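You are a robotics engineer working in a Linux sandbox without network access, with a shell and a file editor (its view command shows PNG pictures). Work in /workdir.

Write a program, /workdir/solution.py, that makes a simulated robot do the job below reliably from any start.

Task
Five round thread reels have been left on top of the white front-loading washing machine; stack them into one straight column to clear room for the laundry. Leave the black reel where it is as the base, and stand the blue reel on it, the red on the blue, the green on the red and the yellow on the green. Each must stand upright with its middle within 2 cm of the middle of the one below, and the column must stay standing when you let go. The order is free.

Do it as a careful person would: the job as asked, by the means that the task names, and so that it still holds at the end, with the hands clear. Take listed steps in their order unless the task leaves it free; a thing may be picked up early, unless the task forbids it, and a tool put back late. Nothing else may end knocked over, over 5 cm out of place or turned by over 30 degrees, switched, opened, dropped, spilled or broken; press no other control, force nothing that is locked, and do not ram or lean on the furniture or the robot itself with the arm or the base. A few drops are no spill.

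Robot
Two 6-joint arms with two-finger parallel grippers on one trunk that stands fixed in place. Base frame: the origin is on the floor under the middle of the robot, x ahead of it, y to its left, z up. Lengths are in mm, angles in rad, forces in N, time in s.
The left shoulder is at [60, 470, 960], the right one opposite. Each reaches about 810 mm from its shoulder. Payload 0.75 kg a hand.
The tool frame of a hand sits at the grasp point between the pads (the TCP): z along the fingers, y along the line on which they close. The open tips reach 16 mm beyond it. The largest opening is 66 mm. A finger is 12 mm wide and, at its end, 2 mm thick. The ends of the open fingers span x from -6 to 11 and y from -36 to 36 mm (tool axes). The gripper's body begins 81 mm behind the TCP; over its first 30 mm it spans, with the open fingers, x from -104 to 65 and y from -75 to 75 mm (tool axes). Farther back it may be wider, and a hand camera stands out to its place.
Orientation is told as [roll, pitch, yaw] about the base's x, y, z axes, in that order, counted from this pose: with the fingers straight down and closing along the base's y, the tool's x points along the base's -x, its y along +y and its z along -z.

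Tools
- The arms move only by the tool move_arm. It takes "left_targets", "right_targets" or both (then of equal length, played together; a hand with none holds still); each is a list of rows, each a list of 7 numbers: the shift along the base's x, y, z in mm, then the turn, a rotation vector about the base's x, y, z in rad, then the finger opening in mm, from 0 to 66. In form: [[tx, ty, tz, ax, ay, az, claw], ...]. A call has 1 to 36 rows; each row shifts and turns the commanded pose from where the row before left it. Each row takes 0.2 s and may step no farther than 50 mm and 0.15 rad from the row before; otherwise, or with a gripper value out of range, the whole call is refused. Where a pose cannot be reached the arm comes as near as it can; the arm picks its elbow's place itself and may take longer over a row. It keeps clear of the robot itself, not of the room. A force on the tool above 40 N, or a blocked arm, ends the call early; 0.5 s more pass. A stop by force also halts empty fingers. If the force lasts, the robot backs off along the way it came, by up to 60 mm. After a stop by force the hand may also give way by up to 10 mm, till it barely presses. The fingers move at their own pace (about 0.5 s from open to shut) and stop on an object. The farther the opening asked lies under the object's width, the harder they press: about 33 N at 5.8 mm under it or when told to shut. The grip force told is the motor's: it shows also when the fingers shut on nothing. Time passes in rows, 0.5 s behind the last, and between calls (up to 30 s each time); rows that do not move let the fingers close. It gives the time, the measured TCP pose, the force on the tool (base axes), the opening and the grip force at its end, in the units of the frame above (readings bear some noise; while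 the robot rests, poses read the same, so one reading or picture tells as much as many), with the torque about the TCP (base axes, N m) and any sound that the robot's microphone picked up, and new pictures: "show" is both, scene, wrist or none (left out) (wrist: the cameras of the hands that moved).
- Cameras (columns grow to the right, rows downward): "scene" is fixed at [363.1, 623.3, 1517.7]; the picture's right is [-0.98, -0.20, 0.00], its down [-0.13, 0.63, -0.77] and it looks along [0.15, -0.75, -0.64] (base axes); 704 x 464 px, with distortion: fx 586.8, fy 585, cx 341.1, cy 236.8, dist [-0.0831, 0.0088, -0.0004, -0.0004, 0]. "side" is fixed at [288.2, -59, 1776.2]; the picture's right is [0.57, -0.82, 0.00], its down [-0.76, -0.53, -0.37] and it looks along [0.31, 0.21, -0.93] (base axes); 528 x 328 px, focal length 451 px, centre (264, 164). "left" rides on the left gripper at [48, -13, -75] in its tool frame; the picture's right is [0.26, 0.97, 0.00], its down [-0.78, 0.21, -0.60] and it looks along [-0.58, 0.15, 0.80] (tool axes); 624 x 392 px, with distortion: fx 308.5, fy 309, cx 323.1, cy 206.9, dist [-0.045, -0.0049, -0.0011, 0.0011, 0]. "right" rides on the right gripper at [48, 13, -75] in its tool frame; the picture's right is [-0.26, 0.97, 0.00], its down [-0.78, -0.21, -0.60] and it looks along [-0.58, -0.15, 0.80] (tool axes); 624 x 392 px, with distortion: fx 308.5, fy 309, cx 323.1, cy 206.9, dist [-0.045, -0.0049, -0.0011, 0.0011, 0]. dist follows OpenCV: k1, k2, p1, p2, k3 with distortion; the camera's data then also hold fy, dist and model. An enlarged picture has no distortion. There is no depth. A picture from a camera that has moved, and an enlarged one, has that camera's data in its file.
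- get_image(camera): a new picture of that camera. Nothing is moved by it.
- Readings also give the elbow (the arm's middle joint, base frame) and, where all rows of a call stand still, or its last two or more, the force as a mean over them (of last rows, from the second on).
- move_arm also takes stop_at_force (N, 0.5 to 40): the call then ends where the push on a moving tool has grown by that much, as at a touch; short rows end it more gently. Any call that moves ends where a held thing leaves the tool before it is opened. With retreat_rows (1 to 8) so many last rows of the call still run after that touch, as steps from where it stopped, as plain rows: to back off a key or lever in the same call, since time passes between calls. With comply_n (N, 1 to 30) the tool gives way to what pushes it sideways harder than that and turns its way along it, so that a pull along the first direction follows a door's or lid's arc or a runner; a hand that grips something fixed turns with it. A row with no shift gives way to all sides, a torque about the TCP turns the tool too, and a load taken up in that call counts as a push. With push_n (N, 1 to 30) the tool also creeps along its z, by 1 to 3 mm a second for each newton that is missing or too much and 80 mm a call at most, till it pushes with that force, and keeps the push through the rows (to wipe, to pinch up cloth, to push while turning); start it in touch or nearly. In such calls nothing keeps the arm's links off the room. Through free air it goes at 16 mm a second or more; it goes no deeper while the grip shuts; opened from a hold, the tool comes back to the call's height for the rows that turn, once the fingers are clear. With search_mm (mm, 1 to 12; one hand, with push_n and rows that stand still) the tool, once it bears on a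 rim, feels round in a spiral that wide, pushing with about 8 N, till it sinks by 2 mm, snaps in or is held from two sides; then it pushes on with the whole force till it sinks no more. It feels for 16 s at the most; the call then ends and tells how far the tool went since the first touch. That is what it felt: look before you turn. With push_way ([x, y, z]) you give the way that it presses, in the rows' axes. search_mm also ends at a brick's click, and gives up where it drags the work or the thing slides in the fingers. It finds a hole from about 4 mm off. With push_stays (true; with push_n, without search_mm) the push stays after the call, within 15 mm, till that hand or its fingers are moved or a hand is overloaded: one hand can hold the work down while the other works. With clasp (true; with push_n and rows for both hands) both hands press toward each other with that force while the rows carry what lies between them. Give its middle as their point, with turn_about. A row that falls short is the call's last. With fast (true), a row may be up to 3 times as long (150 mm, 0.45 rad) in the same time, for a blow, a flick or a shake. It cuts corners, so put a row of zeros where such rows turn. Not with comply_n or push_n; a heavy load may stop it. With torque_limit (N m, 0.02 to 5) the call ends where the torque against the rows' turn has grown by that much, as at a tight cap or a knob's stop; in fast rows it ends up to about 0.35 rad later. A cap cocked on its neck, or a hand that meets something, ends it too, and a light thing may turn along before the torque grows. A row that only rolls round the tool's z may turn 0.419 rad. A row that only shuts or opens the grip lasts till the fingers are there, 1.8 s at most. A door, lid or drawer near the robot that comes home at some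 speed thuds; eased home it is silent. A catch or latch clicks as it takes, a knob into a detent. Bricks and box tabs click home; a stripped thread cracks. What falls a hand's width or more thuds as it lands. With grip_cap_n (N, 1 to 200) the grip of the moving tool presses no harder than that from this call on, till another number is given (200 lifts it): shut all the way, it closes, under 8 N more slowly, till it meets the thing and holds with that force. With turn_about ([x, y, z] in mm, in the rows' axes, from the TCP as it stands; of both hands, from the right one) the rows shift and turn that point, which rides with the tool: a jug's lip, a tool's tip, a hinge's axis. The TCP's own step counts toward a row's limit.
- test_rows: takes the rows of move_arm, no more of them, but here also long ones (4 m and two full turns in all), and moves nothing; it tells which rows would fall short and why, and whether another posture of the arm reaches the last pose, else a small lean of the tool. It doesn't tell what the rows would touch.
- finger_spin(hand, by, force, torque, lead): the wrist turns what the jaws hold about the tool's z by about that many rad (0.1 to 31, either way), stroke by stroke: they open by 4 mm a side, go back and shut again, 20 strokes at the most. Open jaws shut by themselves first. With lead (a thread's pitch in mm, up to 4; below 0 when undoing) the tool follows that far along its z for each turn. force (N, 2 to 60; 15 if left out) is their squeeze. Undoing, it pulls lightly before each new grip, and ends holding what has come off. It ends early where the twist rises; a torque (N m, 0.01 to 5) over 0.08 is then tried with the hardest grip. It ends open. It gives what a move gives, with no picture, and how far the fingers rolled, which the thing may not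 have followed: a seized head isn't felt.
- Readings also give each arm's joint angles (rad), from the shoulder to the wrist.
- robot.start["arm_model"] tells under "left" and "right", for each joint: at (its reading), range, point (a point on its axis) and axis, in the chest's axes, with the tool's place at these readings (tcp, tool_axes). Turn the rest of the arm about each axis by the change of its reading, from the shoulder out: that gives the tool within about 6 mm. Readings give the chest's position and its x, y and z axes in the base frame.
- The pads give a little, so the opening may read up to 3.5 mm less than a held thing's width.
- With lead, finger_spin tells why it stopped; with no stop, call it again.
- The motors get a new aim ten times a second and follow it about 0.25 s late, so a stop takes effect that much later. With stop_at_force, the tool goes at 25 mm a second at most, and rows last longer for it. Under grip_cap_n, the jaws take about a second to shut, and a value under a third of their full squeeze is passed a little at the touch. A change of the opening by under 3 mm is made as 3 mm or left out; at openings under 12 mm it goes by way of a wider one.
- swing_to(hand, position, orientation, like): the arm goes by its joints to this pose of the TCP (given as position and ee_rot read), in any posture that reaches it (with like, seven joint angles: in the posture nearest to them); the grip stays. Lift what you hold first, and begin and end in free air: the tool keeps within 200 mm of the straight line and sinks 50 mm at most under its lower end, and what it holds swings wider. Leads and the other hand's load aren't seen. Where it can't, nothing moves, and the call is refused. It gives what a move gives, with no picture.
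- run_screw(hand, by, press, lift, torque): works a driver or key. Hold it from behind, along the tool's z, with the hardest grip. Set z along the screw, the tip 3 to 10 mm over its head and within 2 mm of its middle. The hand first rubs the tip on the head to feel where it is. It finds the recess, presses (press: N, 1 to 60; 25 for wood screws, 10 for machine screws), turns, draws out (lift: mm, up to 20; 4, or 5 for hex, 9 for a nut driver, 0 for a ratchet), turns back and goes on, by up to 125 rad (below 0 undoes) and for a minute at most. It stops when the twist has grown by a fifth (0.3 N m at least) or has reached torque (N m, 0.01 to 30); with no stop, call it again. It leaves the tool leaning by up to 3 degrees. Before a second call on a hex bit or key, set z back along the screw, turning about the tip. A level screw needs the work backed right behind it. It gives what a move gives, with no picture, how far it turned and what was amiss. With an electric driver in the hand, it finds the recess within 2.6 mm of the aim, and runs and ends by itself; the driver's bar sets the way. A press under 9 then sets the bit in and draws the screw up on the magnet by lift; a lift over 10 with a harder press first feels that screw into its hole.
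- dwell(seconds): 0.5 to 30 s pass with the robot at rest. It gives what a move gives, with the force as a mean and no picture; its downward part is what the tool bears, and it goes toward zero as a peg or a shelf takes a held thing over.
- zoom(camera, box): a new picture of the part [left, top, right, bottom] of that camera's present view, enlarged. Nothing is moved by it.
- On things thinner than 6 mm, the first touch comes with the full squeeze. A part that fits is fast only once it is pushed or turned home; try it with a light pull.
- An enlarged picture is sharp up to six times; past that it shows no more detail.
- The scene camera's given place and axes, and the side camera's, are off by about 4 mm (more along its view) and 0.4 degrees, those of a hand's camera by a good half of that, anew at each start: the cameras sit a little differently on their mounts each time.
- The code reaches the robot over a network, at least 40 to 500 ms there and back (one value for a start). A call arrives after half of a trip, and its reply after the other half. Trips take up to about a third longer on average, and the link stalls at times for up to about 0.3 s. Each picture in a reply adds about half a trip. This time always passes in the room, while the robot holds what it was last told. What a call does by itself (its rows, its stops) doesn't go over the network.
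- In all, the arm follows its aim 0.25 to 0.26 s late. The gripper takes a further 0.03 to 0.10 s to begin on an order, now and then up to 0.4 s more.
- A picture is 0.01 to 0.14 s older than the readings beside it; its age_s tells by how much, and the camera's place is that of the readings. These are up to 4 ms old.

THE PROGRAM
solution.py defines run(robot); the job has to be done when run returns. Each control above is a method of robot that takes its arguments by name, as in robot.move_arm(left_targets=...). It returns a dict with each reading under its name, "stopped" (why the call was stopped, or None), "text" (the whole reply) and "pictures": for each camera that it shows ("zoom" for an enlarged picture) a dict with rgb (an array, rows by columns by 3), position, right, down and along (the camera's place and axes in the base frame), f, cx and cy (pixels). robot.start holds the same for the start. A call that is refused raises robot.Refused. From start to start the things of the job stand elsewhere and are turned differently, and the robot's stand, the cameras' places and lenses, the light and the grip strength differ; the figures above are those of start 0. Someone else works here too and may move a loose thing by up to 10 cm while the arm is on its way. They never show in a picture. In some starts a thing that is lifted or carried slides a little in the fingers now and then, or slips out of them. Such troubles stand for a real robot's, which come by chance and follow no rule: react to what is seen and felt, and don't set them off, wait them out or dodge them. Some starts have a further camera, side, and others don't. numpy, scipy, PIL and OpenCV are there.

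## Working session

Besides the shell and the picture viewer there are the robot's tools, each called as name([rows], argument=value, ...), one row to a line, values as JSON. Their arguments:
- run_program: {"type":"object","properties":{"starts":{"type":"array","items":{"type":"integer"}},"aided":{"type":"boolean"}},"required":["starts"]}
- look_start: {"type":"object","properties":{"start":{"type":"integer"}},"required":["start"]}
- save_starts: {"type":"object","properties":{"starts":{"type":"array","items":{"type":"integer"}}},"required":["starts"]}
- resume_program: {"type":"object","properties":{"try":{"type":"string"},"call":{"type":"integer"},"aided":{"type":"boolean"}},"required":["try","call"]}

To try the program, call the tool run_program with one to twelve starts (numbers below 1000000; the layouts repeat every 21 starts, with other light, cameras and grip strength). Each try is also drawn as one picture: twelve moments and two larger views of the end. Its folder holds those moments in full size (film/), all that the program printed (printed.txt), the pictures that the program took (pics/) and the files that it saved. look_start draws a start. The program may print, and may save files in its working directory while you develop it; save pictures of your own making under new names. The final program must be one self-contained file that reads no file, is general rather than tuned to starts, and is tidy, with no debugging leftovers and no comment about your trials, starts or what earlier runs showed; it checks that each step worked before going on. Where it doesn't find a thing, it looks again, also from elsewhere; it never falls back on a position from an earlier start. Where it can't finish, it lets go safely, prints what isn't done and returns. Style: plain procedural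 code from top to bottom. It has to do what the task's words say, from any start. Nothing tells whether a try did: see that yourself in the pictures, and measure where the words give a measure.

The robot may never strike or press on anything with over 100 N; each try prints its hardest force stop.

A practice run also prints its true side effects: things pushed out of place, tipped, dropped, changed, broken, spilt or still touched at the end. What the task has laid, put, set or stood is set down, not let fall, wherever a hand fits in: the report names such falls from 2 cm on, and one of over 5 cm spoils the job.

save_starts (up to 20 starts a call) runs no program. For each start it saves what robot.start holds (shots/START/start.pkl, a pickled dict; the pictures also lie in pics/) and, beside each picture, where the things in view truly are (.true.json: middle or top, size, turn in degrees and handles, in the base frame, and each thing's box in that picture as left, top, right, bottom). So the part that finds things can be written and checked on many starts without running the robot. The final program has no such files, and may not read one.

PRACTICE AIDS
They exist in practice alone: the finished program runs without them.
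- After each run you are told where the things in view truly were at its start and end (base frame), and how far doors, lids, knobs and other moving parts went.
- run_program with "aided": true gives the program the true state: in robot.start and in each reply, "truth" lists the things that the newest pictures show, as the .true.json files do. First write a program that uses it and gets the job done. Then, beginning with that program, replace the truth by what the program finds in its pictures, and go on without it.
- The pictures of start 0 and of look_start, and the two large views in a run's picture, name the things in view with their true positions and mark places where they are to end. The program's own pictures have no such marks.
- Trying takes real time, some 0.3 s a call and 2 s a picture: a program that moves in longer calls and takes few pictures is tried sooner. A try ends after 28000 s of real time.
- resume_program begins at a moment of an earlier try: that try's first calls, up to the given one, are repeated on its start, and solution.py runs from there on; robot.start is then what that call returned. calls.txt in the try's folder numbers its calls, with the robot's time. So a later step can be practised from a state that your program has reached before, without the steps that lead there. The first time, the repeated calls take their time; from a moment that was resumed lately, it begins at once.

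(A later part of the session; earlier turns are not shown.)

```bash
cd /workdir; cut -c1-210 runs/014_start26/log.txt | grep -n "" | grep -v "move \|confirm" | head -120
```

```text
6:SURVEY top 866.5 {'black': [526.8, -95.4, 894.0], 'blue': [470.0, 48.5, 894.0], 'red': [474.7, -155.6, 894.0], 'green': [594.2, 19.8, 894.0], 'yellow': [592.3, -187.3, 894.0]} [([426.0, -288.0, 881.0], 18.0)]
7:PLAN blue right pitch 45 swing 10 direct rate 23.1 cpu 1.1
9:   reg blue 45 True #10 q0.88 v1.00 dshift [ 5.2  8.3 16.6] shift [ 5.2  8.3 16.6] tilt [0.2 0.2 0. ]
11:   reg blue 14 True #11 q0.92 v1.00 dshift [0.1 0.1 0.7] shift [ 5.3  8.4 17.2] tilt [0.2 0.1 0. ]
13:   reg blue 12 True #12 q0.93 v1.00 dshift [-1.7 -1.3  0.5] shift [ 3.6  7.1 17.7] tilt [ 0.1  0.3 -0. ]
15:   reg blue 8 True #13 q0.94 v1.00 dshift [-1.1 -0.4  0.1] shift [ 2.5  6.7 17.9] tilt [0.2 0.2 0. ]
18:   reg blue 6 True #14 q0.97 v1.00 dshift [-0.4 -0.6 -0.2] shift [ 2.1  6.1 17.7] tilt [0.3 0.2 0. ]
20:   held #15 q0.70 v1.00 [ 2.3  1.4 -3.3] pitch 44.7 roll 0.1 open 29.9
21:   place way: rate 23.0 swing -20 lean 0
23:   held #16 q0.79 v1.00 [4.1 0.6 0.6] pitch 44.2 roll -0.3 open 29.8
24:   reg black 40 True #17 q0.90 v1.00 dshift [ 2.8 -1.  -0.1] shift [ 4.9  5.1 17.6] tilt [ 1.1 -0.1  0. ]
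26:   held #18 q0.86 v1.00 [3.8 0.4 5. ] pitch 45.0 roll -0.1 open 29.8
27:   reg black 18 True #19 q0.91 v1.00 dshift [-0.1  0.6 -0.1] shift [ 4.8  5.7 17.4] tilt [1.  0.1 0. ]
30:   held #20 q0.88 v1.00 [3.8 0.3 4.6] pitch 45.4 roll -0.1 open 29.8
31:   reg black 10 True #21 q0.89 v0.88 dshift [ 0.2  0.1 -0.4] shift [ 5.   5.8 17.1] tilt [ 1.   0.2 -0. ]
37:   held #22 q0.93 v1.00 [3.7 0.6 4.7] pitch 45.6 roll -0.1 open 29.8
38:   reg black 7 True #23 q0.83 v0.43 dshift [-0.3  0.5 -0.3] shift [ 4.7  6.3 16.7] tilt [ 0.9  0.2 -0. ]
39:   SCENE blue #24 q0.59 v1.00 dshift [-0.9  0.9  0. ] alone False
40:   FOOT beside 2.4 gap 4.8 lean 0.4
42:   held #25 q0.92 v1.00 [4.  0.3 4.5] pitch 45.6 roll -0.1 open 29.8
43:   reg black 7 True #26 q0.82 v0.47 dshift [ 1.  -0.5 -0.1] shift [ 4.9  6.7 16.7] tilt [ 0.8  0.2 -0. ]
44:   SCENE blue #27 q0.61 v1.00 dshift [-1.   0.9  0. ] alone False
45:   FOOT beside 2.4 gap 1.7 lean 0.5
47:   held #28 q0.93 v1.00 [3.7 0.4 4.5] pitch 45.6 roll -0.1 open 29.8
48:   reg black 7 True #29 q0.83 v0.49 dshift [ 0.8 -1.  -0.1] shift [ 4.7  6.6 16.5] tilt [ 0.8  0.2 -0. ]
49:   SCENE blue #30 q0.57 v1.00 dshift [-1.   0.6  0. ] alone False
50:   FOOT beside 2.1 gap -0.4 lean 0.5
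53:SURVEY top 866.5 {'black': [526.8, -95.4, 894.0], 'blue': [524.3, -94.1, 949.0], 'red': [474.7, -155.7, 894.0], 'green': [594.3, 19.9, 894.0], 'yellow': [592.0, -186.9, 894.0]} [([426.0, -288.0, 881.0], 18.0)]
54:PLAN red right pitch 45 swing -30 direct rate 22.2 cpu 0.5
56:   reg red 45 True #36 q0.92 v1.00 dshift [ 4.1 -1.   0.3] shift [ 7.8  6.2 16.8] tilt [ 0.8  0.2 -0. ]
58:   reg red 14 True #37 q0.85 v1.00 dshift [-0.3  0.4  0.2] shift [ 7.5  6.7 17. ] tilt [ 0.8  0.2 -0. ]
60:   reg red 12 True #38 q0.96 v1.00 dshift [-1.4  0.1  0.1] shift [ 6.1  6.8 17. ] tilt [ 1.   0.3 -0. ]
62:   reg red 8 True #39 q0.97 v1.00 dshift [-1.   0.1  0.1] shift [ 5.1  6.9 17.1] tilt [ 0.9  0.3 -0. ]
65:   reg red 6 True #40 q0.99 v1.00 dshift [-0.6 -0.3 -0.3] shift [ 4.5  6.6 16.8] tilt [0.9 0.1 0. ]
67:   held #41 q0.90 v1.00 [ 1.8 -0.1  1.1] pitch 44.3 roll 0.1 open 29.9
68:   place way: rate 24.0 swing 0 lean 0
70:   held #42 q0.89 v1.00 [1.5 0.4 1. ] pitch 43.8 roll -0.1 open 29.9
71:   reg blue 40 True #43 q0.90 v1.00 dshift [ 0.7  0.4 -0.4] shift [ 5.3  7.  16.4] tilt [ 1.  -0.5  0. ]
73:   held #44 q0.76 v1.00 [2.  0.4 1.5] pitch 44.2 roll 0.2 open 29.9
74:   reg blue 18 True #45 q0.83 v1.00 dshift [-0.2  0.3  1.1] shift [ 5.1  7.2 17.5] tilt [ 0.7 -0.   0. ]
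77:   held #46 q0.90 v1.00 [1.7 0.4 1.4] pitch 43.8 roll 0.0 open 29.9
78:   reg blue 10 True #47 q0.85 v0.85 dshift [-0.6  0.1 -0.1] shift [ 4.5  7.4 17.4] tilt [0.7 0.2 0. ]
83:   held #48 q0.82 v1.00 [4.6 0.2 3.5] pitch 47.0 roll 0.1 open 29.8
84:   reg blue 7 True #49 q0.83 v0.38 dshift [-0.3  0.5 -0.4] shift [ 4.2  7.9 17. ] tilt [0.5 0.1 0. ]
85:   SCENE red #50 q0.56 v1.00 dshift [-0.8 -0.   0. ] alone False
86:   FOOT beside 2.1 gap 4.2 lean 3.4
88:   held #51 q0.82 v1.00 [4.4 0.4 3.3] pitch 47.4 roll -0.0 open 29.8
89:   reg blue 7 True #52 q0.85 v0.43 dshift [ 0.7 -0.2 -0.3] shift [ 4.1  7.7 16.7] tilt [0.5 0.1 0. ]
90:   SCENE red #53 q0.56 v1.00 dshift [-0.6  0.1  0. ] alone False
91:   FOOT beside 2.3 gap 0.3 lean 3.7
94:SURVEY top 866.5 {'black': [526.8, -95.4, 894.0], 'blue': [524.3, -94.2, 949.0], 'red': [524.3, -93.3, 1004.0], 'green': [594.3, 19.8, 894.0], 'yellow': [592.3, -186.9, 894.0]} [([426.0, -288.0, 881.0], 18.0)]
95:PLAN green left pitch 45 swing 0 RELAY [465.   0. 894.] rate 15.6 cpu 5.2
97:   reg green 45 True #59 q0.82 v1.00 dshift [ 0.5  3.4 22.9] shift [ 0.5  3.4 22.9] tilt [-1.4 -0.3  0. ]
99:   reg green 14 True #60 q0.85 v1.00 dshift [-0.8 -0.1 -0. ] shift [-0.3  3.3 22.9] tilt [-1.6 -0.4 -0. ]
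101:   reg green 12 True #61 q0.88 v1.00 dshift [-0.8  1.1  0.4] shift [-1.1  4.4 23.3] tilt [-1.3 -0.5 -0. ]
103:   reg green 8 True #62 q0.88 v1.00 dshift [-0.5  0.6 -0.2] shift [-1.6  5.  23.1] tilt [-1.3 -0.5 -0. ]
108:   reg green 6 True #63 q0.83 v1.00 dshift [ 0.4 -0.5  0.4] shift [-1.3  4.5 23.5] tilt [-1.4 -0.6 -0. ]
110:   held #64 q0.83 v1.00 [ 0.2 -0.2  0.5] pitch 44.0 roll 0.0 open 29.7
111:   place way: rate 23.0 swing 20 lean 0
113:   held #65 q0.85 v1.00 [-0.1  0.   0.2] pitch 43.8 roll 0.0 open 29.7
116:   held #66 q0.85 v1.00 [-0.9  0.1  0.8] pitch 44.1 roll -0.0 open 29.7
129:SURVEY top 866.5 {'black': [526.8, -95.4, 894.0], 'blue': [524.3, -94.2, 949.0], 'red': [524.3, -93.3, 1004.0], 'green': [463.0, -2.6, 894.0], 'yellow': [592.3, -186.9, 894.0]} [([426.0, -288.0, 881.0], 18.0)]
130:PLAN green right pitch 45 swing -20 direct rate 22.4 cpu 0.8
132:   reg green 45 True #75 q0.90 v1.00 dshift [ 3.7 -0.1  0.9] shift [ 7.2  7.6 17.5] tilt [ 0.6  0.6 -0. ]
134:   reg green 14 True #76 q0.91 v1.00 dshift [-0.1  0.2  0.1] shift [ 7.   7.8 17.6] tilt [ 0.6  0.5 -0. ]
136:   reg green 12 True #77 q0.93 v1.00 dshift [-2.5 -0.4  0.1] shift [ 4.5  7.5 17.7] tilt [ 0.6  0.7 -0. ]
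138:   reg green 8 True #78 q0.95 v1.00 dshift [-1.4 -0.6 -0. ] shift [ 3.2  6.8 17.7] tilt [ 0.6  0.6 -0. ]
141:   reg green 6 True #79 q0.99 v1.00 dshift [-0.8  0.1  0.1] shift [ 2.4  6.9 17.8] tilt [ 0.8  0.6 -0. ]
143:   held #80 q0.83 v1.00 [3.5 0.3 1.7] pitch 46.1 roll 0.1 open 29.8
144:   place way: rate 24.0 swing 0 lean 0
146:   held #81 q0.91 v1.00 [4.  0.4 2. ] pitch 46.1 roll 0.1 open 29.8
147:   reg red 40 True #82 q0.89 v1.00 dshift [ 2.2 -0.8 -1.2] shift [ 4.6  6.1 16.6] tilt [ 0.9 -0.6  0. ]
149:   held #83 q0.83 v1.00 [3.6 0.6 1.3] pitch 47.2 roll 0.4 open 29.8
150:   reg red 18 True #84 q0.83 v1.00 dshift [-0.   0.7  1. ] shift [ 4.5  6.8 17.6] tilt [ 0.6 -0.   0. ]
152:   held #85 q0.79 v1.00 [6.8 1.1 0.3] pitch 46.5 roll -0.2 open 29.8
153:   reg red 10 True #86 q0.88 v1.00 dshift [ 0.1  0.1 -0.1] shift [ 4.7  6.9 17.5] tilt [0.7 0.1 0. ]
158:   held #87 q0.90 v1.00 [6.  0.3 4.3] pitch 48.2 roll 0.1 open 29.8
159:   reg red 7 True #88 q0.82 v0.34 dshift [-0.8  0.6 -0.8] shift [ 3.8  7.5 16.7] tilt [0.6 0.  0. ]
160:   SCENE green #89 q0.52 v1.00 dshift [-0.4  0.2  0. ] alone False
161:   FOOT beside 4.0 gap 3.0 lean 1.6
167:   held #90 q0.92 v1.00 [6.  0.3 4.1] pitch 48.3 roll 0.1 open 29.8
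168:   reg red 7 True #91 q0.85 v0.42 dshift [ 0.7 -0.3  0.1] shift [ 4.1  7.4 16.8] tilt [0.6 0.  0. ]
169:   SCENE green #92 q0.50 v1.00 dshift [-0.2 -0.1  0. ] alone False
170:   FOOT beside 2.6 gap 4.1 lean 0.6
172:   held #93 q0.94 v1.00 [6.2 0.3 4.1] pitch 48.3 roll 0.0 open 29.8
173:   reg red 7 True #94 q0.86 v0.45 dshift [ 0.1  0.  -0.3] shift [ 4.   7.4 16.5] tilt [0.6 0.  0. ]
174:   SCENE green #95 q0.50 v1.00 dshift [-0.5 -0.   0. ] alone False
175:   FOOT beside 2.7 gap 1.7 lean 0.6
177:   held #96 q0.95 v1.00 [6.  0.4 4.5] pitch 48.3 roll 0.1 open 29.8
178:   reg red 7 True #97 q0.89 v0.47 dshift [0.5 0.3 0. ] shift [ 4.   7.7 16.5] tilt [ 0.5 -0.1  0. ]
179:   SCENE green #98 q0.46 v1.00 dshift [-0.4 -0.1  0. ] alone False
180:   FOOT beside 2.4 gap -0.5 lean 0.5
187:SURVEY top 866.5 {'black': [526.8, -95.4, 894.0], 'blue': [524.3, -94.2, 949.0], 'red': [524.3, -93.4, 1004.0], 'green': [522.9, -95.7, 1059.0], 'yellow': [592.3, -186.9, 894.0]} [([426.0, -288.0, 881.0], 18.0)
188:PLAN yellow right pitch 45 swing 30 direct rate 22.2 cpu 0.3
190:   reg yellow 45 True #107 q0.83 v1.00 dshift [ 1.9 -1.6 -1.4] shift [ 5.5  6.  15.1] tilt [ 0.6 -0.5  0. ]
192:   reg yellow 14 True #108 q0.90 v1.00 dshift [0.2 0.4 0.2] shift [ 5.7  6.4 15.2] tilt [ 0.5 -0.5  0. ]
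194:   reg yellow 12 True #109 q0.85 v1.00 dshift [-0.8  0.8  0.8] shift [ 4.9  7.2 16.1] tilt [ 0.3 -0.3  0. ]
196:   reg yellow 8 True #110 q0.93 v1.00 dshift [-0.   0.1 -0.1] shift [ 4.8  7.3 16. ] tilt [ 0.1 -0.2  0. ]
199:   reg yellow 6 True #111 q0.98 v1.00 dshift [-0.5  0.1 -0. ] shift [ 4.3  7.5 16. ] tilt [ 0.2 -0.1  0. ]
201:   held #112 q0.89 v1.00 [ 1.   0.4 -0.4] pitch 44.9 roll -0.0 open 30.6
202:   place way: rate 24.0 swing 0 lean 0
204:   held #113 q0.85 v1.00 [ 0.8  0.6 -0.4] pitch 44.4 roll -0.1 open 30.6
205:   reg green 40 True #114 q0.78 v1.00 dshift [-0.5 -1.4 -0.3] shift [ 3.8  6.1 15.6] tilt [ 1.  -1.1  0. ]
207:   held #115 q0.77 v1.00 [ 0.7  0.4 -0.2] pitch 44.6 roll -0.2 open 30.6
208:   reg green 18 True #116 q0.81 v1.00 dshift [-1.1  1.   2.1] shift [ 2.7  7.  17.7] tilt [ 0.7 -0.6  0. ]
210:   held #117 q0.89 v1.00 [ 0.6  0.4 -0.2] pitch 45.2 roll -0.1 open 30.6
211:   reg green 10 True #118 q0.81 v0.88 dshift [-0.2  0.1  0.1] shift [ 2.5  7.1 17.8] tilt [ 0.7 -0.5  0. ]
215:   held #119 q0.92 v1.00 [ 0.8  0.2 -0.3] pitch 44.4 roll -0.2 open 30.6
216:   reg green 7 True #120 q0.84 v0.39 dshift [ 0.7  0.6 -0.6] shift [ 3.2  7.7 17.2] tilt [ 0.7 -0.4  0. ]
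217:   SCENE yellow #121 q0.57 v1.00 dshift [-0.6 -0.   0. ] alone False
218:   FOOT beside 1.3 gap 6.7 lean 0.6
220:   held #122 q0.86 v1.00 [ 0.6  0.7 -0.5] pitch 44.4 roll -0.2 open 30.6
221:   reg green 7 True #123 q0.86 v0.45 dshift [ 0.8  0.1 -0. ] shift [ 3.4  7.8 17.2] tilt [ 0.7 -0.4  0. ]
222:   SCENE yellow #124 q0.57 v1.00 dshift [-0.5 -0.1 -0. ] alone False
223:   FOOT beside 1.4 gap 2.3 lean 0.7
225:   held #125 q0.91 v1.00 [ 0.6  0.2 -0.4] pitch 44.4 roll -0.1 open 30.6
226:   reg green 7 True #126 q0.87 v0.48 dshift [ 0.5  0.3 -0. ] shift [ 3.3  8.  17.2] tilt [ 0.7 -0.4  0. ]
227:   SCENE yellow #127 q0.56 v1.00 dshift [-0.6 -0.1  0. ] alone False
228:   FOOT beside 1.7 gap -0.7 lean 0.8
231:SURVEY top 866.5 {'black': [526.8, -95.4, 894.0], 'blue': [524.3, -94.2, 949.0], 'red': [499.2, -41.8, 1059.0], 'green': [522.9, -95.6, 1059.0], 'yellow': [526.0, -94.5, 1114.0]} [([426.0, -288.0, 881.0], 18.0)
```

View /workdir/runs/014_start26/film.png

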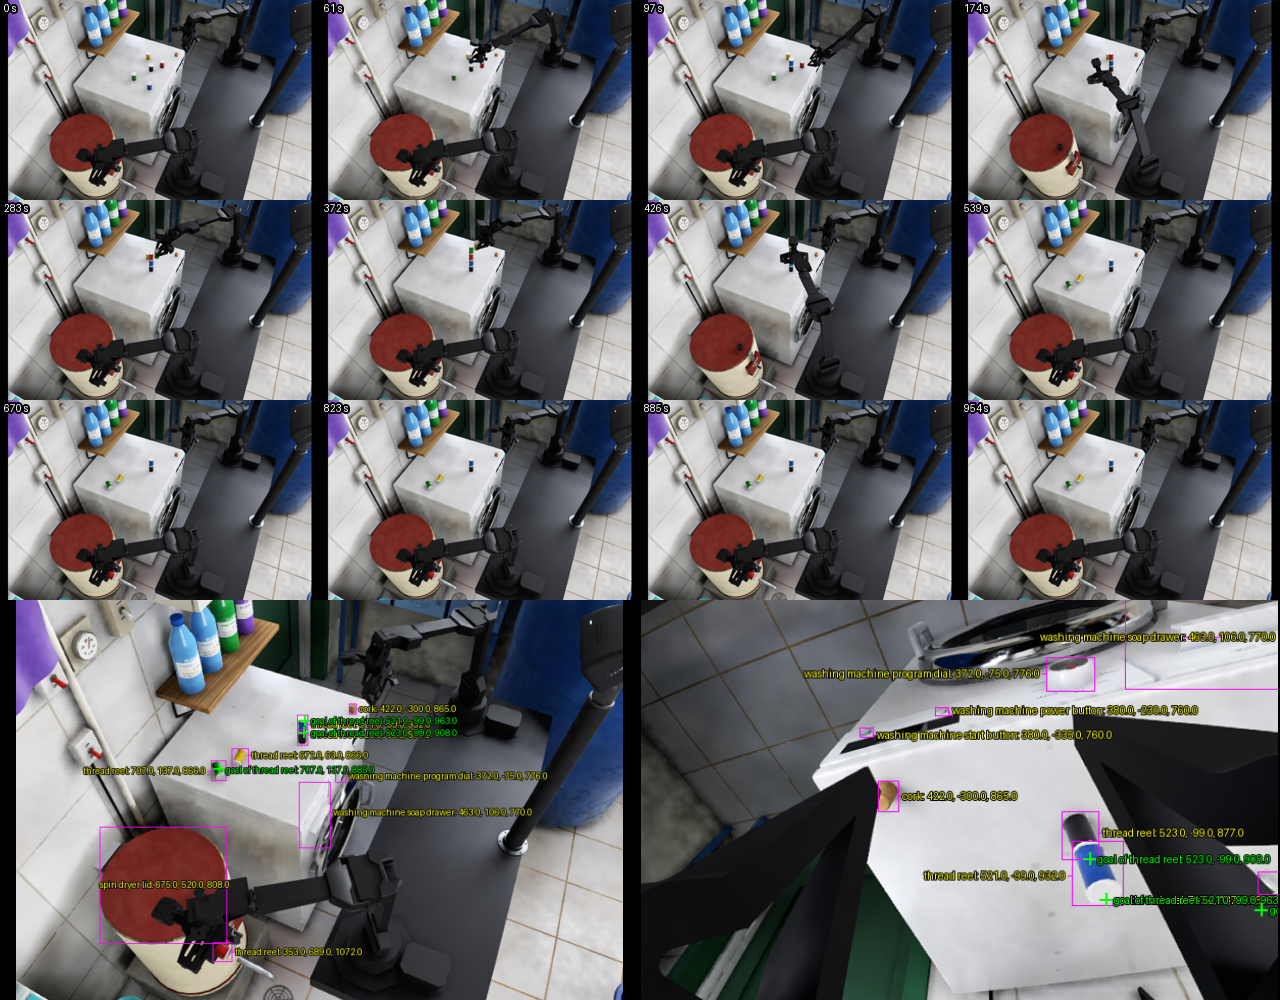

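```bash
cd /workdir && cut -c1-230 runs/014_start26/log.txt | grep -n "" | sed -n '1,6p;229,300p'; cat runs/014_start26/pics/000_scene.json
```

```text
1:   confirm black #0 q0.84 v1.00 [ 606. -258.  700.] [527.6 -97.  892. ]
2:   confirm blue #1 q0.84 v1.00 [483.  24. 860.] [468.3  51.5 898.1]
3:   confirm red #2 q0.88 v1.00 [ 501. -222.  820.] [ 475.4 -157.1  892.1]
4:   confirm green #3 q0.75 v1.00 [648. -66. 780.] [594.3  19.7 894. ]
5:   confirm yellow #4 q0.74 v1.00 [ 591. -183.  900.] [ 587.5 -178.   904.3]
6:SURVEY top 866.5 {'black': [526.8, -95.4, 894.0], 'blue': [470.0, 48.5, 894.0], 'red': [474.7, -155.6, 894.0], 'green': [594.2, 19.8, 894.0], 'yellow': [592.3, -187.3, 894.0]} [([426.0, -288.0, 881.0], 18.0)]
229:      move r 1 by [-37.3 -30.3  80. ] err [-0.6 -0.8 -4. ] [-0.4  0.4  0.1] lag [ -0.  39. -18.  -2.   1.   4.] q [ 1.19  0.94  0.01  1.06 -0.02] F 10 t 395.5
230:      move r 1 by [-175.   -35.2  -91.2] err [ 0.8 -2.   4.1] [ 0.4 -0.4 -0. ] lag [ 4. 14. -2.  1.  0.  5.] q [1.26 1.15 0.   1.68 0.87] F 13 t 400.6
231:SURVEY top 866.5 {'black': [526.8, -95.4, 894.0], 'blue': [524.3, -94.2, 949.0], 'red': [499.2, -41.8, 1059.0], 'green': [522.9, -95.6, 1059.0], 'yellow': [526.0, -94.5, 1114.0]} [([426.0, -288.0, 881.0], 18.0)]
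232:PLAN red left pitch 30 swing -10 direct rate 10.7 cpu 0.9
233:      move l 1 by [  93.9 -643.1   64.8] err [ 0.5  1.  -2. ] [0.2 0.2 0.1] lag [-2.  7. -7. -2. -8.  1.] q [ 1.03  0.82 -0.19  1.1   0.29] F 14 t 422.4
234:   reg red 45 True #133 q0.84 v1.00 dshift [-14.3  37.   52.9] shift [-15.6  41.5  76.3] tilt [0.4 1.1 0. ]
235:      move l 1 by [ 13.8 -38.  -50.9] err [ 0.8  1.9 -0.5] [ 0.2 -0.2  0.2] lag [-3.  2. -7. -2. -2.  0.] q [ 0.94  0.87 -0.18  0.91  0.29] F 9 t 425.8
236:   reg red 14 True #134 q0.90 v1.00 dshift [-3.2  6.3  2.7] shift [-18.8  47.8  79. ] tilt [0.3 1.1 0. ]
237:      move l 1 by [ 26.  -48.1 -65.7] err [-1.7 -0.3 -1.3] [ 0.1 -0.1 -0.1] lag [ 0.  4. -8. -2.  1. -2.] q [ 0.83  1.1  -0.62  0.31  0.72] F 8 t 430.7
238:   reg red 12 True #135 q0.74 v1.00 dshift [-3.4 12.2  1.1] shift [-22.2  60.   80.1] tilt [0.3 0.2 0. ]
239:      move l 1 by [ 22.8 -41.7 -19.8] err [ 0.6  1.5 -2.4] [0.5 0.3 0.2] lag [ -1.   7.  -4. -20. -12.  18.] q [ 0.63  0.8  -0.44  0.4   0.51] F 12 t 440.7
240:   reg red 8 True #136 q0.83 v1.00 dshift [-1.6  0.6 -1.1] shift [-23.8  60.6  79. ] tilt [-0.2  0.8  0. ]
241:      move l 1 by [ 12.  -20.7  -9. ] err [ 0.2  1.1 -2.6] [ 0.1  0.1 -0.1] lag [ -2.   5. -14.  13.  -0. -16.] q [ 0.51  0.62 -0.38  0.45  0.45] F 13 t 447.0
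242:      move l 1 by [-0.2 -1.1  2.6] err [ 0.4  1.2 -4.2] [ 0.4  0.1 -0. ] lag [ -1.   8. -11.  -1.  -3.  -4.] q [ 0.51  0.62 -0.36  0.45  0.44] F 4 t 448.9
243:      move l 1 by [-0.4 -1.2  4.2] err [ 0.   0.7 -4.5] [0.4 0.2 0.1] lag [ -1.  43. -12.  -3.   1.   2.] q [ 0.51  0.62 -0.36  0.45  0.43] F 20 t 450.1
244:      move l 1 by [-0.  -0.7  4.5] err [-0.2  0.6 -2.8] [0.4 0.  0. ] lag [  0.  44. -16.  -9.  -2.   4.] q [ 0.51  0.62 -0.35  0.45  0.43] F 10 t 451.4
245:   reg red 6 True #137 q0.71 v1.00 dshift [-0.6  0.4 -0.3] shift [-24.4  61.   78.8] tilt [-0.5  0.9  0. ]
246:      move l 2 by [-28.   48.3  67.7] err [-0.3 -1.  -5.2] [0.6 0.4 0. ] lag [  2.  32.   5. -15. -13.  14.] q [ 0.79  0.9  -0.38  0.47  0.46] F 18 t 466.0
247:   held #138 q0.74 v1.00 [ 0.5  0.2 -0.7] pitch 29.3 roll 0.6 open 29.0
248:   place way: rate -inf none
249:   place way: rate 23.0 swing 20 lean 0
250:      move l 1 by [ -26.4    6.  -157.7] err [-0.1  0.2 -0.8] [-0.   0.1 -0. ] lag [-2.  7. -1.  3.  3. -1.] q [ 0.62  1.17  1.53  0.47 -1.78] F 7 t 472.3
251:   held #139 q0.67 v1.00 [ 0.5 -0.  -1.6] pitch 28.6 roll 0.9 open 29.0
252:      move l 1 by [ 22.7 -12.6 -45.6] err [ 4.6 -5.5 38.2] [-1.9 -2.6 -0.5] lag [ -1. -45.   2. -14.  -7. -10.] q [ 0.51  1.03  1.63  0.46 -1.84] F 32 t 478.3
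253:      move l 1 by [ -4.6   5.5 -38.2] err [ 4.9 -5.8 38.3] [-2.3 -2.5 -0.4] lag [ -3. -44.   6. -23.  -7.  -8.] q [ 0.51  1.03  1.63  0.46 -1.85] F 22 t 480.4
254:      move l 1 by [ -4.9   5.8 -38.3] err [ 4.7 -5.4 38.2] [-2.3 -2.3 -0.2] lag [ -4. -45.  13. -27.  -4.  -7.] q [ 0.51  1.02  1.62  0.46 -1.84] F 19 t 482.5
255:      move l 1 by [ -4.7   5.4 -38.2] err [ 4.3 -5.2 38.2] [-2.4 -2.  -0.1] lag [ -5. -46.  19. -19.  -6. -11.] q [ 0.51  1.03  1.61  0.46 -1.84] F 23 t 484.5
256:   held #140 q0.68 v1.00 [-0.1 -0.2 -1.9] pitch 26.6 roll -0.1 open 28.9
257:!!! call 291 t 488.1 stopped in row 9 (left hand): the force on the tool passed its limit at 42 N (the readings are from after the stop); the commanded pose is now the measured one []
258:the left arm was stopped: stopped in row 9 (left hand): the force on the tool passed its limit at 42 N (the readings are from after the stop); the commanded pose is now the measured one
259:!!! call 292 t 496.0 None ['heard: thud, thud']
260:      move l 1 by [-140.1  754.9  190. ] err [0.5 0.7 2.2] [ 0.5 -0.5 -0.2] lag [ 2. 35.  1. -4.  8. -2.] q [1.34 1.29 0.   1.64 0.63] F 8 t 500.7
261:   confirm green #143 q0.78 v1.00 [708.  141.  882.5] None
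262:   confirm green #144 q0.20 v1.00 [687. 168. 949.] None
263:   confirm green #145 q0.26 v1.00 [ 819. -207. 1114.] None
264:   confirm green #146 q0.45 v1.00 [ 843. -180. 1114.] None
265:SURVEY top 866.5 {'black': [526.8, -95.4, 894.0], 'blue': [524.3, -94.2, 949.0], 'yellow': [673.5, 66.2, 882.5, -0.1, 0.99, -0.0], 'green': [709.5, 133.2, 882.5, -0.74, 0.67, -0.0]} [([426.0, -288.0, 881.0], 18.0)]
266:   place way: rate -inf none
267:   place way: rate 23.0 swing 20 lean 0
268:      move l 1 by [ 114.7 -735.5 -184.8] err [-0.4  1.2 -3.4] [0.1 0.2 0. ] lag [ -2.   8. -13.  -4.  -4.   8.] q [ 0.61  1.2   1.7   0.48 -1.96] F 16 t 519.8
269:   held #149 q0.62 v1.00 [-0.1 -0.1 -2.7] pitch 23.9 roll -1.0 open 27.6
270:!!! call 308 t 524.9 stopped in row 20 (left hand): the force on the tool passed its limit at 40 N (the readings are from after the stop); the commanded pose is now the measured one []
271:the left arm was stopped: stopped in row 20 (left hand): the force on the tool passed its limit at 40 N (the readings are from after the stop); the commanded pose is now the measured one
272:      move l 1 by [-140.2  753.8  187.6] err [-0.1  0.3  4.3] [ 0.3 -0.4 -0.3] lag [ 1. 35.  8. -3. -3. -5.] q [1.34 1.29 0.   1.65 0.64] F 16 t 537.5
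273:   confirm green #152 q0.78 v1.00 [708.  141.  882.5] None
274:   confirm green #153 q0.18 v1.00 [690. 165. 949.] None
275:   confirm green #154 q0.25 v1.00 [ 819. -207. 1114.] None
276:   confirm green #155 q0.45 v1.00 [ 843. -180. 1114.] None
277:SURVEY top 866.5 {'black': [526.8, -95.4, 894.0], 'blue': [524.3, -94.2, 949.0], 'yellow': [673.5, 66.2, 882.5, -0.1, 0.99, -0.0], 'green': [709.5, 133.2, 882.5, -0.74, 0.67, -0.0]} [([426.0, -288.0, 881.0], 18.0)]
278:   place way: rate -inf none
279:   place way: rate 23.0 swing 20 lean 0
280:      move l 1 by [ 115.9 -735.7 -184.6] err [-1.4  1.5 -4. ] [0.5 0.3 0. ] lag [ -0.   8. -15.   7.  -6.  -5.] q [ 0.61  1.22  1.83  0.51 -2.1 ] F 19 t 556.7
281:   held #158 q0.71 v1.00 [ 0.1 -0.4 -3.4] pitch 20.5 roll 0.3 open 27.5
282:!!! call 325 t 561.7 stopped in row 20 (left hand): the force on the tool passed its limit at 40 N (the readings are from after the stop); the commanded pose is now the measured one []
283:the left arm was stopped: stopped in row 20 (left hand): the force on the tool passed its limit at 40 N (the readings are from after the stop); the commanded pose is now the measured one
284:      move l 1 by [-140.3  753.6  181.5] err [ 0.8 -0.1  3.1] [ 0.5 -0.4 -0.1] lag [ 4. 35.  4. -5.  3.  3.] q [1.34 1.29 0.   1.64 0.63] F 18 t 574.0
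285:   confirm green #161 q0.77 v1.00 [708.  141.  882.5] None
286:   confirm green #162 q0.24 v1.00 [690. 165. 949.] None
287:   confirm green #163 q0.26 v1.00 [ 819. -207. 1114.] None
288:   confirm green #164 q0.30 v1.00 [ 846.  -366.   882.5] None
289:SURVEY top 866.5 {'black': [526.8, -95.4, 894.0], 'blue': [524.3, -94.1, 949.0], 'yellow': [673.5, 66.3, 882.5, -0.1, 0.99, -0.0], 'green': [709.5, 133.2, 882.5, -0.74, 0.67, -0.0]} [([426.0, -288.0, 881.0], 18.0)]
290:   place way: rate 11.6 swing 20 lean 0
291:      move l 1 by [ 115.9 -735.8 -184.7] err [-0.3  0.5 -1.5] [0.1 0.3 0.1] lag [-1.  7. -9.  7. -3. -3.] q [ 0.59  1.23  1.96  0.56 -2.21] F 9 t 593.2
292:   held #167 q0.69 v1.00 [ 0.4 -0.6 -3.8] pitch 19.6 roll 0.5 open 27.5
293:!!! call 342 t 595.8 stopped in row 8 (left hand): the force on the tool passed its limit at 40 N (the readings are from after the stop); the commanded pose is now the measured one []
294:the left arm was stopped: stopped in row 8 (left hand): the force on the tool passed its limit at 40 N (the readings are from after the stop); the commanded pose is now the measured one
295:      move l 1 by [-123.   751.5  183.3] err [0.8 0.8 3. ] [ 0.8 -0.4  0.2] lag [ 5. 35.  4. -9.  6.  8.] q [1.34 1.29 0.01 1.64 0.62] F 18 t 606.6
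296:   confirm green #170 q0.78 v1.00 [708.  141.  882.5] None
297:   confirm green #171 q0.21 v1.00 [690. 165. 949.] None
298:   confirm green #172 q0.27 v1.00 [ 819. -207. 1114.] None
299:   confirm green #173 q0.46 v1.00 [ 843. -180. 1114.] None
300:SURVEY top 866.5 {'black': [526.8, -95.5, 894.0], 'blue': [524.3, -94.2, 949.0], 'yellow': [673.5, 66.2, 882.5, -0.1, 0.99, -0.0], 'green': [709.4, 133.2, 882.5, -0.74, 0.67, -0.0]} [([426.0, -288.0, 881.0], 18.0)]
{"position": [24.7, 927.9, 2093.5], "right": [-0.9073, -0.4204, 0.0], "down": [-0.3414, 0.7369, -0.5835], "along": [0.2453, -0.5294, -0.8121], "f": 579.7, "cx": 341.1, "cy": 236.8, "fy": 577.9, "dist": [-0.0831, 0.0088, -0.0004, -0.0004, 0], "model": "radial", "age_s": 0.048}
```

```bash
cd /workdir && python3 /tmp/t1.py runs/014_start* | cut -c1-200; grep -h "^SURVEY" -m1 runs/014_start*/log.txt | cut -c1-20 | tr '\n' ' '
```

```text
runs/014_start18 scene at [ 586. -406. 1715.]
   blue   r p 45 end-target xy [-3.1 -2.4] rad/side -3.9 0.3 | base moved [-0.1 -0.1] | foot ('2.7', '-0.3', '0.3') v 0.59 | scene [(0.03, [0.0, 0.0]), (0.0, [0.0, 0.0])]
   red    r p 45 end-target xy [3.1 0.2] rad/side 2.4 -2.0 | base moved [0.5 0.4] | foot ('3.3', '-0.4', '1.2') v 0.48 | scene [(0.0, [0.0, 0.0]), (0.07, [0.0, 0.0])]
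   green  l p 35 end-target xy [-0.2  0.3] rad/side -0.4 0.0 | base moved [0.1 0. ] | foot ('1.5', '-0.2', '0.7') v 0.48 | scene [(0.62, [0.2, -0.3]), (0.66, [0.4, -0.5])]
   yellow r p 35 end-target xy [ 0.4 -2.7] rad/side -1.5 -2.3 | base moved [0.5 0.1] | foot ('2.8', '-0.8', '0.4') v 0.45 | scene [(0.0, [0.0, 0.0]), (0.0, [0.0, 0.0])]
runs/014_start19 scene at [ 697. -481. 2100.]
   blue   l p 45 end-target xy [-0.3 -2.8] rad/side 1.7 -2.3 | base moved [ 0.2 -0.3] | foot ('1.2', '-0.7', '0.3') v 0.55 | scene [(0.64, [-0.6, -0.4]), (0.65, [-0.7, -0.3])]
   red    r p 35 end-target xy [ 0.1 -0.2] rad/side -0.1 -0.2 | base moved [0.5 0.4] | foot ('0.4', '-0.6', '0.7') v 0.44 | scene [(0.0, [0.0, 0.0]), (0.0, [0.0, 0.0])]
   green  l p 35 end-target xy [ 1.2 -1.2] rad/side 1.7 -0.0 | base moved [0.3 0.1] | foot ('0.6', '-1.0', '1.0') v 0.48 | scene [(0.61, [0.3, -0.4]), (0.56, [0.2, -0.2])]
runs/014_start20 scene at [ 815. -526. 1416.]
   blue   r p 35 end-target xy [0.4 1. ] rad/side 0.9 0.6 | base moved [2.2 0.6] | foot ('1.1', '-0.4', '0.6') v 0.52 | scene [(0.74, [2.5, -1.1]), (0.75, [2.5, 0.4])]
   red    r p 30 end-target xy [0.  1.6] rad/side 0.9 1.2 | base moved [-0.5  0.8] | foot ('3.0', '-0.3', '0.4') v 0.44 | scene [(0.77, [2.5, -1.4]), (0.76, [1.3, -0.8])]
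   green  r p 30 end-target xy [-2.2  0.8] rad/side -1.3 1.9 | base moved [-1.4 -0.2] | foot ('1.7', '-0.1', '0.7') v 0.43 | scene [(0.67, [3.0, -1.6]), (0.72, [2.0, -0.6])]
   yellow r p 30 end-target xy [-2.4  2.2] rad/side -0.7 3.2 | base moved [0.6 0.7] | foot ('3.4', '-0.3', '9.0') v 0.38 | scene [(0.69, [6.2, -2.8]), (0.73, [3.1, -1.2])]
runs/014_start22 scene at [ 408. -457. 1528.]
   blue   l p 45 end-target xy [ 1.1 -3.3] rad/side 2.9 -1.9 | base moved [ 0.1 -0.4] | foot ('2.8', '-0.3', '2.1') v 0.45 | scene [(0.49, [-0.3, -0.8]), (0.47, [-0.2, -0.6])]
   red    l p 40 end-target xy [-0.3 -0.3] rad/side -0.1 -0.4 | base moved [-0.1  0.2] | foot ('1.1', '0.0', '0.9') v 0.52 | scene [(0.53, [0.5, -0.6]), (0.52, [0.4, -0.4])]
   green  l p 30 end-target xy [-0.8  1.9] rad/side -1.8 1.0 | base moved [-1.8  0. ] | foot ('1.7', '0.5', '1.6') v 0.41 | scene [(0.66, [1.2, -4.0]), (0.61, [-0.3, -2.0])]
   yellow l p 35 end-target xy [ 2.6 -0.1] rad/side 2.1 1.5 | base moved [ 1.3 -0.5] | foot ('0.5', '0.5', '0.4') v 0.43 | scene [(0.34, [0.0, 0.0]), (0.56, [1.2, -3.6])]
runs/014_start24 scene at [ 755.  468. 1489.]
   blue   l p 45 end-target xy [-1.8 -1.9] rad/side -0.1 -2.6 | base moved [ 0.1 -0.1] | foot ('3.3', '-0.6', '0.5') v 0.54 | scene [(0.58, [0.2, 0.6]), (0.59, [-0.1, 1.3])]
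   red    r p 45 end-target xy [0.2 0.3] rad/side 0.4 0.0 | base moved [0.2 0.5] | foot ('2.0', '-0.8', '0.5') v 0.51 | scene [(0.85, [0.6, -2.0]), (0.83, [-0.7, 0.0])]
   green  l p 45 end-target xy [0.7 0.2] rad/side 0.4 0.7 | base moved [ 0.2 -0.2] | foot ('1.5', '0.1', '0.4') v 0.53 | scene [(0.62, [0.5, 0.9]), (0.64, [0.6, 1.5])]
   yellow r p 30 end-target xy [1.2 3. ] rad/side 3.0 1.2 | base moved [-0.1  0.6] | foot ('2.1', '-0.8', '0.7') v 0.40 | scene [(0.85, [2.3, 4.0]), (0.84, [0.6, 1.7])]
runs/014_start26 scene at [  25.  928. 2094.]
   blue   r p 45 end-target xy [-2.5  1.3] rad/side -1.1 2.6 | base moved [0. 0.] | foot ('2.1', '-0.4', '0.5') v 0.49 | scene [(0.59, [-0.9, 0.9]), (0.61, [-1.0, 0.9])]
   red    r p 45 end-target xy [-1.   1.3] rad/side 0.1 1.7 | base moved [ 0.  -0.1] | foot ('2.3', '0.3', '3.7') v 0.43 | scene [(0.56, [-0.8, -0.0]), (0.56, [-0.6, 0.1])]
   green  r p 45 end-target xy [-2.4 -1.6] rad/side -2.8 0.3 | base moved [ 0.  -0.1] | foot ('2.4', '-0.5', '0.5') v 0.47 | scene [(0.52, [-0.4, 0.2]), (0.5, [-0.2, -0.1])]
   yellow r p 45 end-target xy [1.5 1.1] rad/side 1.9 -0.1 | base moved [0.  0.1] | foot ('1.7', '-0.7', '0.8') v 0.48 | scene [(0.57, [-0.6, -0.0]), (0.57, [-0.5, -0.1])]
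runs/014_start27 scene at [ 647. -542. 1527.]
   blue   r p 45 end-target xy [ 2.4 -1.3] rad/side 1.0 -2.5 | base moved [0.3 0.2] | foot ('2.4', '-0.4', '0.2') v 0.52 | scene [(0.0, [0.0, 0.0]), (0.0, [0.0, 0.0])]
   red    r p 35 end-target xy [1.3 0.2] rad/side 1.2 -0.7 | base moved [0.5 0.2] | foot ('0.4', '-0.4', '0.2') v 0.43 | scene [(0.19, [0.0, 0.0]), (0.15, [0.0, 0.0])]
   green  l p 30 end-target xy [-0.4  1.2] rad/side -1.1 0.7 | base moved [-0.7  0.1] | foot ('3.3', '0.3', '0.7') v 0.45 | scene [(0.79, [3.5, -4.4]), (0.77, [-0.3, -1.1])]
   yellow r p 30 end-target xy [ 1.8 -0.7] rad/side 0.9 -1.7 | base moved [1.1 0.2] | foot ('3.6', '0.1', '1.6') v 0.43 | scene [(0.39, [0.3, -0.3]), (0.4, [0.6, -0.4])]
runs/014_start28 scene at [ 608.  466. 1600.]
   blue   l p 40 end-target xy [-1.1  0.9] rad/side -1.4 -0.0 | base moved [0.5 0.2] | foot ('1.1', '-0.9', '0.1') v 0.48 | scene [(0.11, [0.0, 0.0]), (0.33, [-0.0, 0.1])]
   red    r p 35 end-target xy [ 1.  -0.5] rad/side 0.4 -1.0 | base moved [ 0.  -0.1] | foot ('0.6', '-0.2', '0.6') v 0.43 | scene [(0.64, [1.5, 2.6]), (0.61, [1.2, 2.0])]
   green  l p 30 end-target xy [0.8 2. ] rad/side -0.7 2.0 | base moved [-0.6  0.6] | foot ('0.5', '0.6', '2.0') v 0.41 | scene [(0.0, [0.0, 0.0]), (0.02, [0.0, 0.0])]
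   yellow r p 30 end-target xy [0.6 0.2] rad/side 0.6 -0.3 | base moved [-0.4  0.3] | foot ('1.1', '0.4', '1.0') v 0.41 | scene [(0.71, [2.9, 3.2]), (0.59, [1.1, 1.0])]
runs/014_start29 scene at [ 658. 1037. 1538.]
   blue   r p 45 end-target xy [-3.5 -0.7] rad/side -3.1 1.7 | base moved [2.1 0.7] | foot ('4.3', '-0.5', '0.6') v 0.68 | scene [(0.74, [-0.6, 0.4]), (0.71, [-0.2, 1.3])]
   red    r p 45 end-target xy [-0.7  1.2] rad/side 0.2 1.4 | base moved [-0.1  0.3] | foot ('0.3', '-1.0', '0.5') v 0.53 | scene [(0.72, [-0.1, 1.6]), (0.77, [-0.4, 0.9])]
   green  l p 30 end-target xy [-1.7  0.9] rad/side -1.9 -0.6 | base moved [-0.6 -2.6] | foot ('1.2', '-0.6', '3.8') v 0.39 | scene [(0.44, [1.3, 1.4]), (0.39, [0.6, 0.5])]
   yellow r p 30 end-target xy [ 0.4 -4. ] rad/side -2.3 -3.3 | base moved [-1.  -0.7] | foot ('2.9', '0.5', '0.3') v 0.44 | scene [(0.78, [3.5, 5.8]), (0.77, [2.2, 2.9])]
runs/014_start31 scene at [ 811.  523. 1486.]
   blue   l p 45 end-target xy [0.9 0.9] rad/side 0.3 1.2 | base moved [ 0.1 -0.1] | foot ('1.2', '-0.7', '0.6') v 0.58 | scene [(0.59, [-0.8, 0.7]), (0.61, [-0.7, 0.7])]
   red    l p 45 end-target xy [1.3 0.9] rad/side 0.6 1.5 | base moved [0.2 0. ] | foot ('1.1', '-0.8', '0.4') v 0.54 | scene [(0.46, [-1.1, -0.4]), (0.56, [-1.6, -0.1])]
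   green  l p 45 end-target xy [-1.9  1.5] rad/side -2.4 0.3 | base moved [0.3 0. ] | foot ('2.7', '-1.2', '0.8') v 0.57 | scene [(0.38, [-0.9, -0.9]), (0.35, [-0.7, -0.7])]
   yellow l p 40 end-target xy [1.4 1.8] rad/side 0.2 2.2 | base moved [0.3 0. ] | foot ('0.8', '-0.3', '0.2') v 0.56 | scene [(0.47, [-0.8, -1.6]), (0.43, [-0.4, -1.1])]
runs/014_start35 scene at [ 249. -545. 1509.]
   blue   r p 50 end-target xy [ 0.5 -1. ] rad/side -0.1 -1.1 | base moved [-0.3  0. ] | foot ('1.0', '-0.0', '0.6') v 0.52 | scene [(0.12, [0.0, 0.0]), (0.0, [0.0, 0.0])]
   red    r p 55 end-target xy [-0.4 -2.2] rad/side -1.6 -1.6 | base moved [-0.1  0. ] | foot ('1.2', '-1.1', '0.2') v 0.67 | scene [(0.34, [-0.0, -0.1]), (0.34, [-0.1, -0.1])]
   green  r p 45 end-target xy [-1.6 -0.5] rad/side -1.6 0.4 | base moved [1.  0.8] | foot ('1.3', '-0.7', '0.1') v 0.57 | scene [(0.0, [0.0, 0.0]), (0.0, [0.0, 0.0])]
   yellow r p 30 end-target xy [ 1.2 -1.2] rad/side 0.3 -1.6 | base moved [0. 0.] | foot ('0.1', '0.0', '1.0') v 0.40 | scene [(0.05, [0.0, 0.0]), (0.05, [0.0, 0.0])]
runs/014_start41 scene at [ 644. -505. 1535.]
   blue   r p 35 end-target xy [1.7 1.3] rad/side 2.1 0.0 | base moved [-0.1  0. ] | foot ('1.5', '-0.4', '1.0') v 0.44 | scene [(0.53, [-0.0, -0.9]), (0.56, [-0.2, -0.3])]
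   red    r p 30 end-target xy [ 2.3 -0.9] rad/side 1.3 -2.1 | base moved [ 0.3 -0.1] | foot ('1.6', '-0.6', '0.3') v 0.41 | scene [(0.58, [0.4, -0.7]), (0.55, [-0.1, 0.0])]
   green  r p 30 end-target xy [-0.1  0.3] rad/side 0.0 0.3 | base moved [-0.2 -0.1] | foot ('0.3', '0.3', '0.2') v 0.54 | scene [(0.58, [1.5, -1.0]), (0.56, [1.0, -1.4])]
   yellow r p 30 end-target xy [-0.2 -0.1] rad/side -0.3 0.0 | base moved [0.4 0.2] | foot ('1.0', '0.5', '6.2') v 0.39 | scene [(0.55, [2.2, -0.7]), (0.54, [1.3, -0.3])]
SURVEY top 854.5 {'b SURVEY top 877.0 {'b SURVEY top 858.4 {'b SURVEY top 861.0 {'b SURVEY top 853.1 {'b SURVEY top 866.5 {'b SURVEY top 858.7 {'b SURVEY top 857.5 {'b SURVEY top 861.7 {'b SURVEY top 850.9 {'b SURVEY top 861.4 {'b SURVEY top 860.3 {'b 
```

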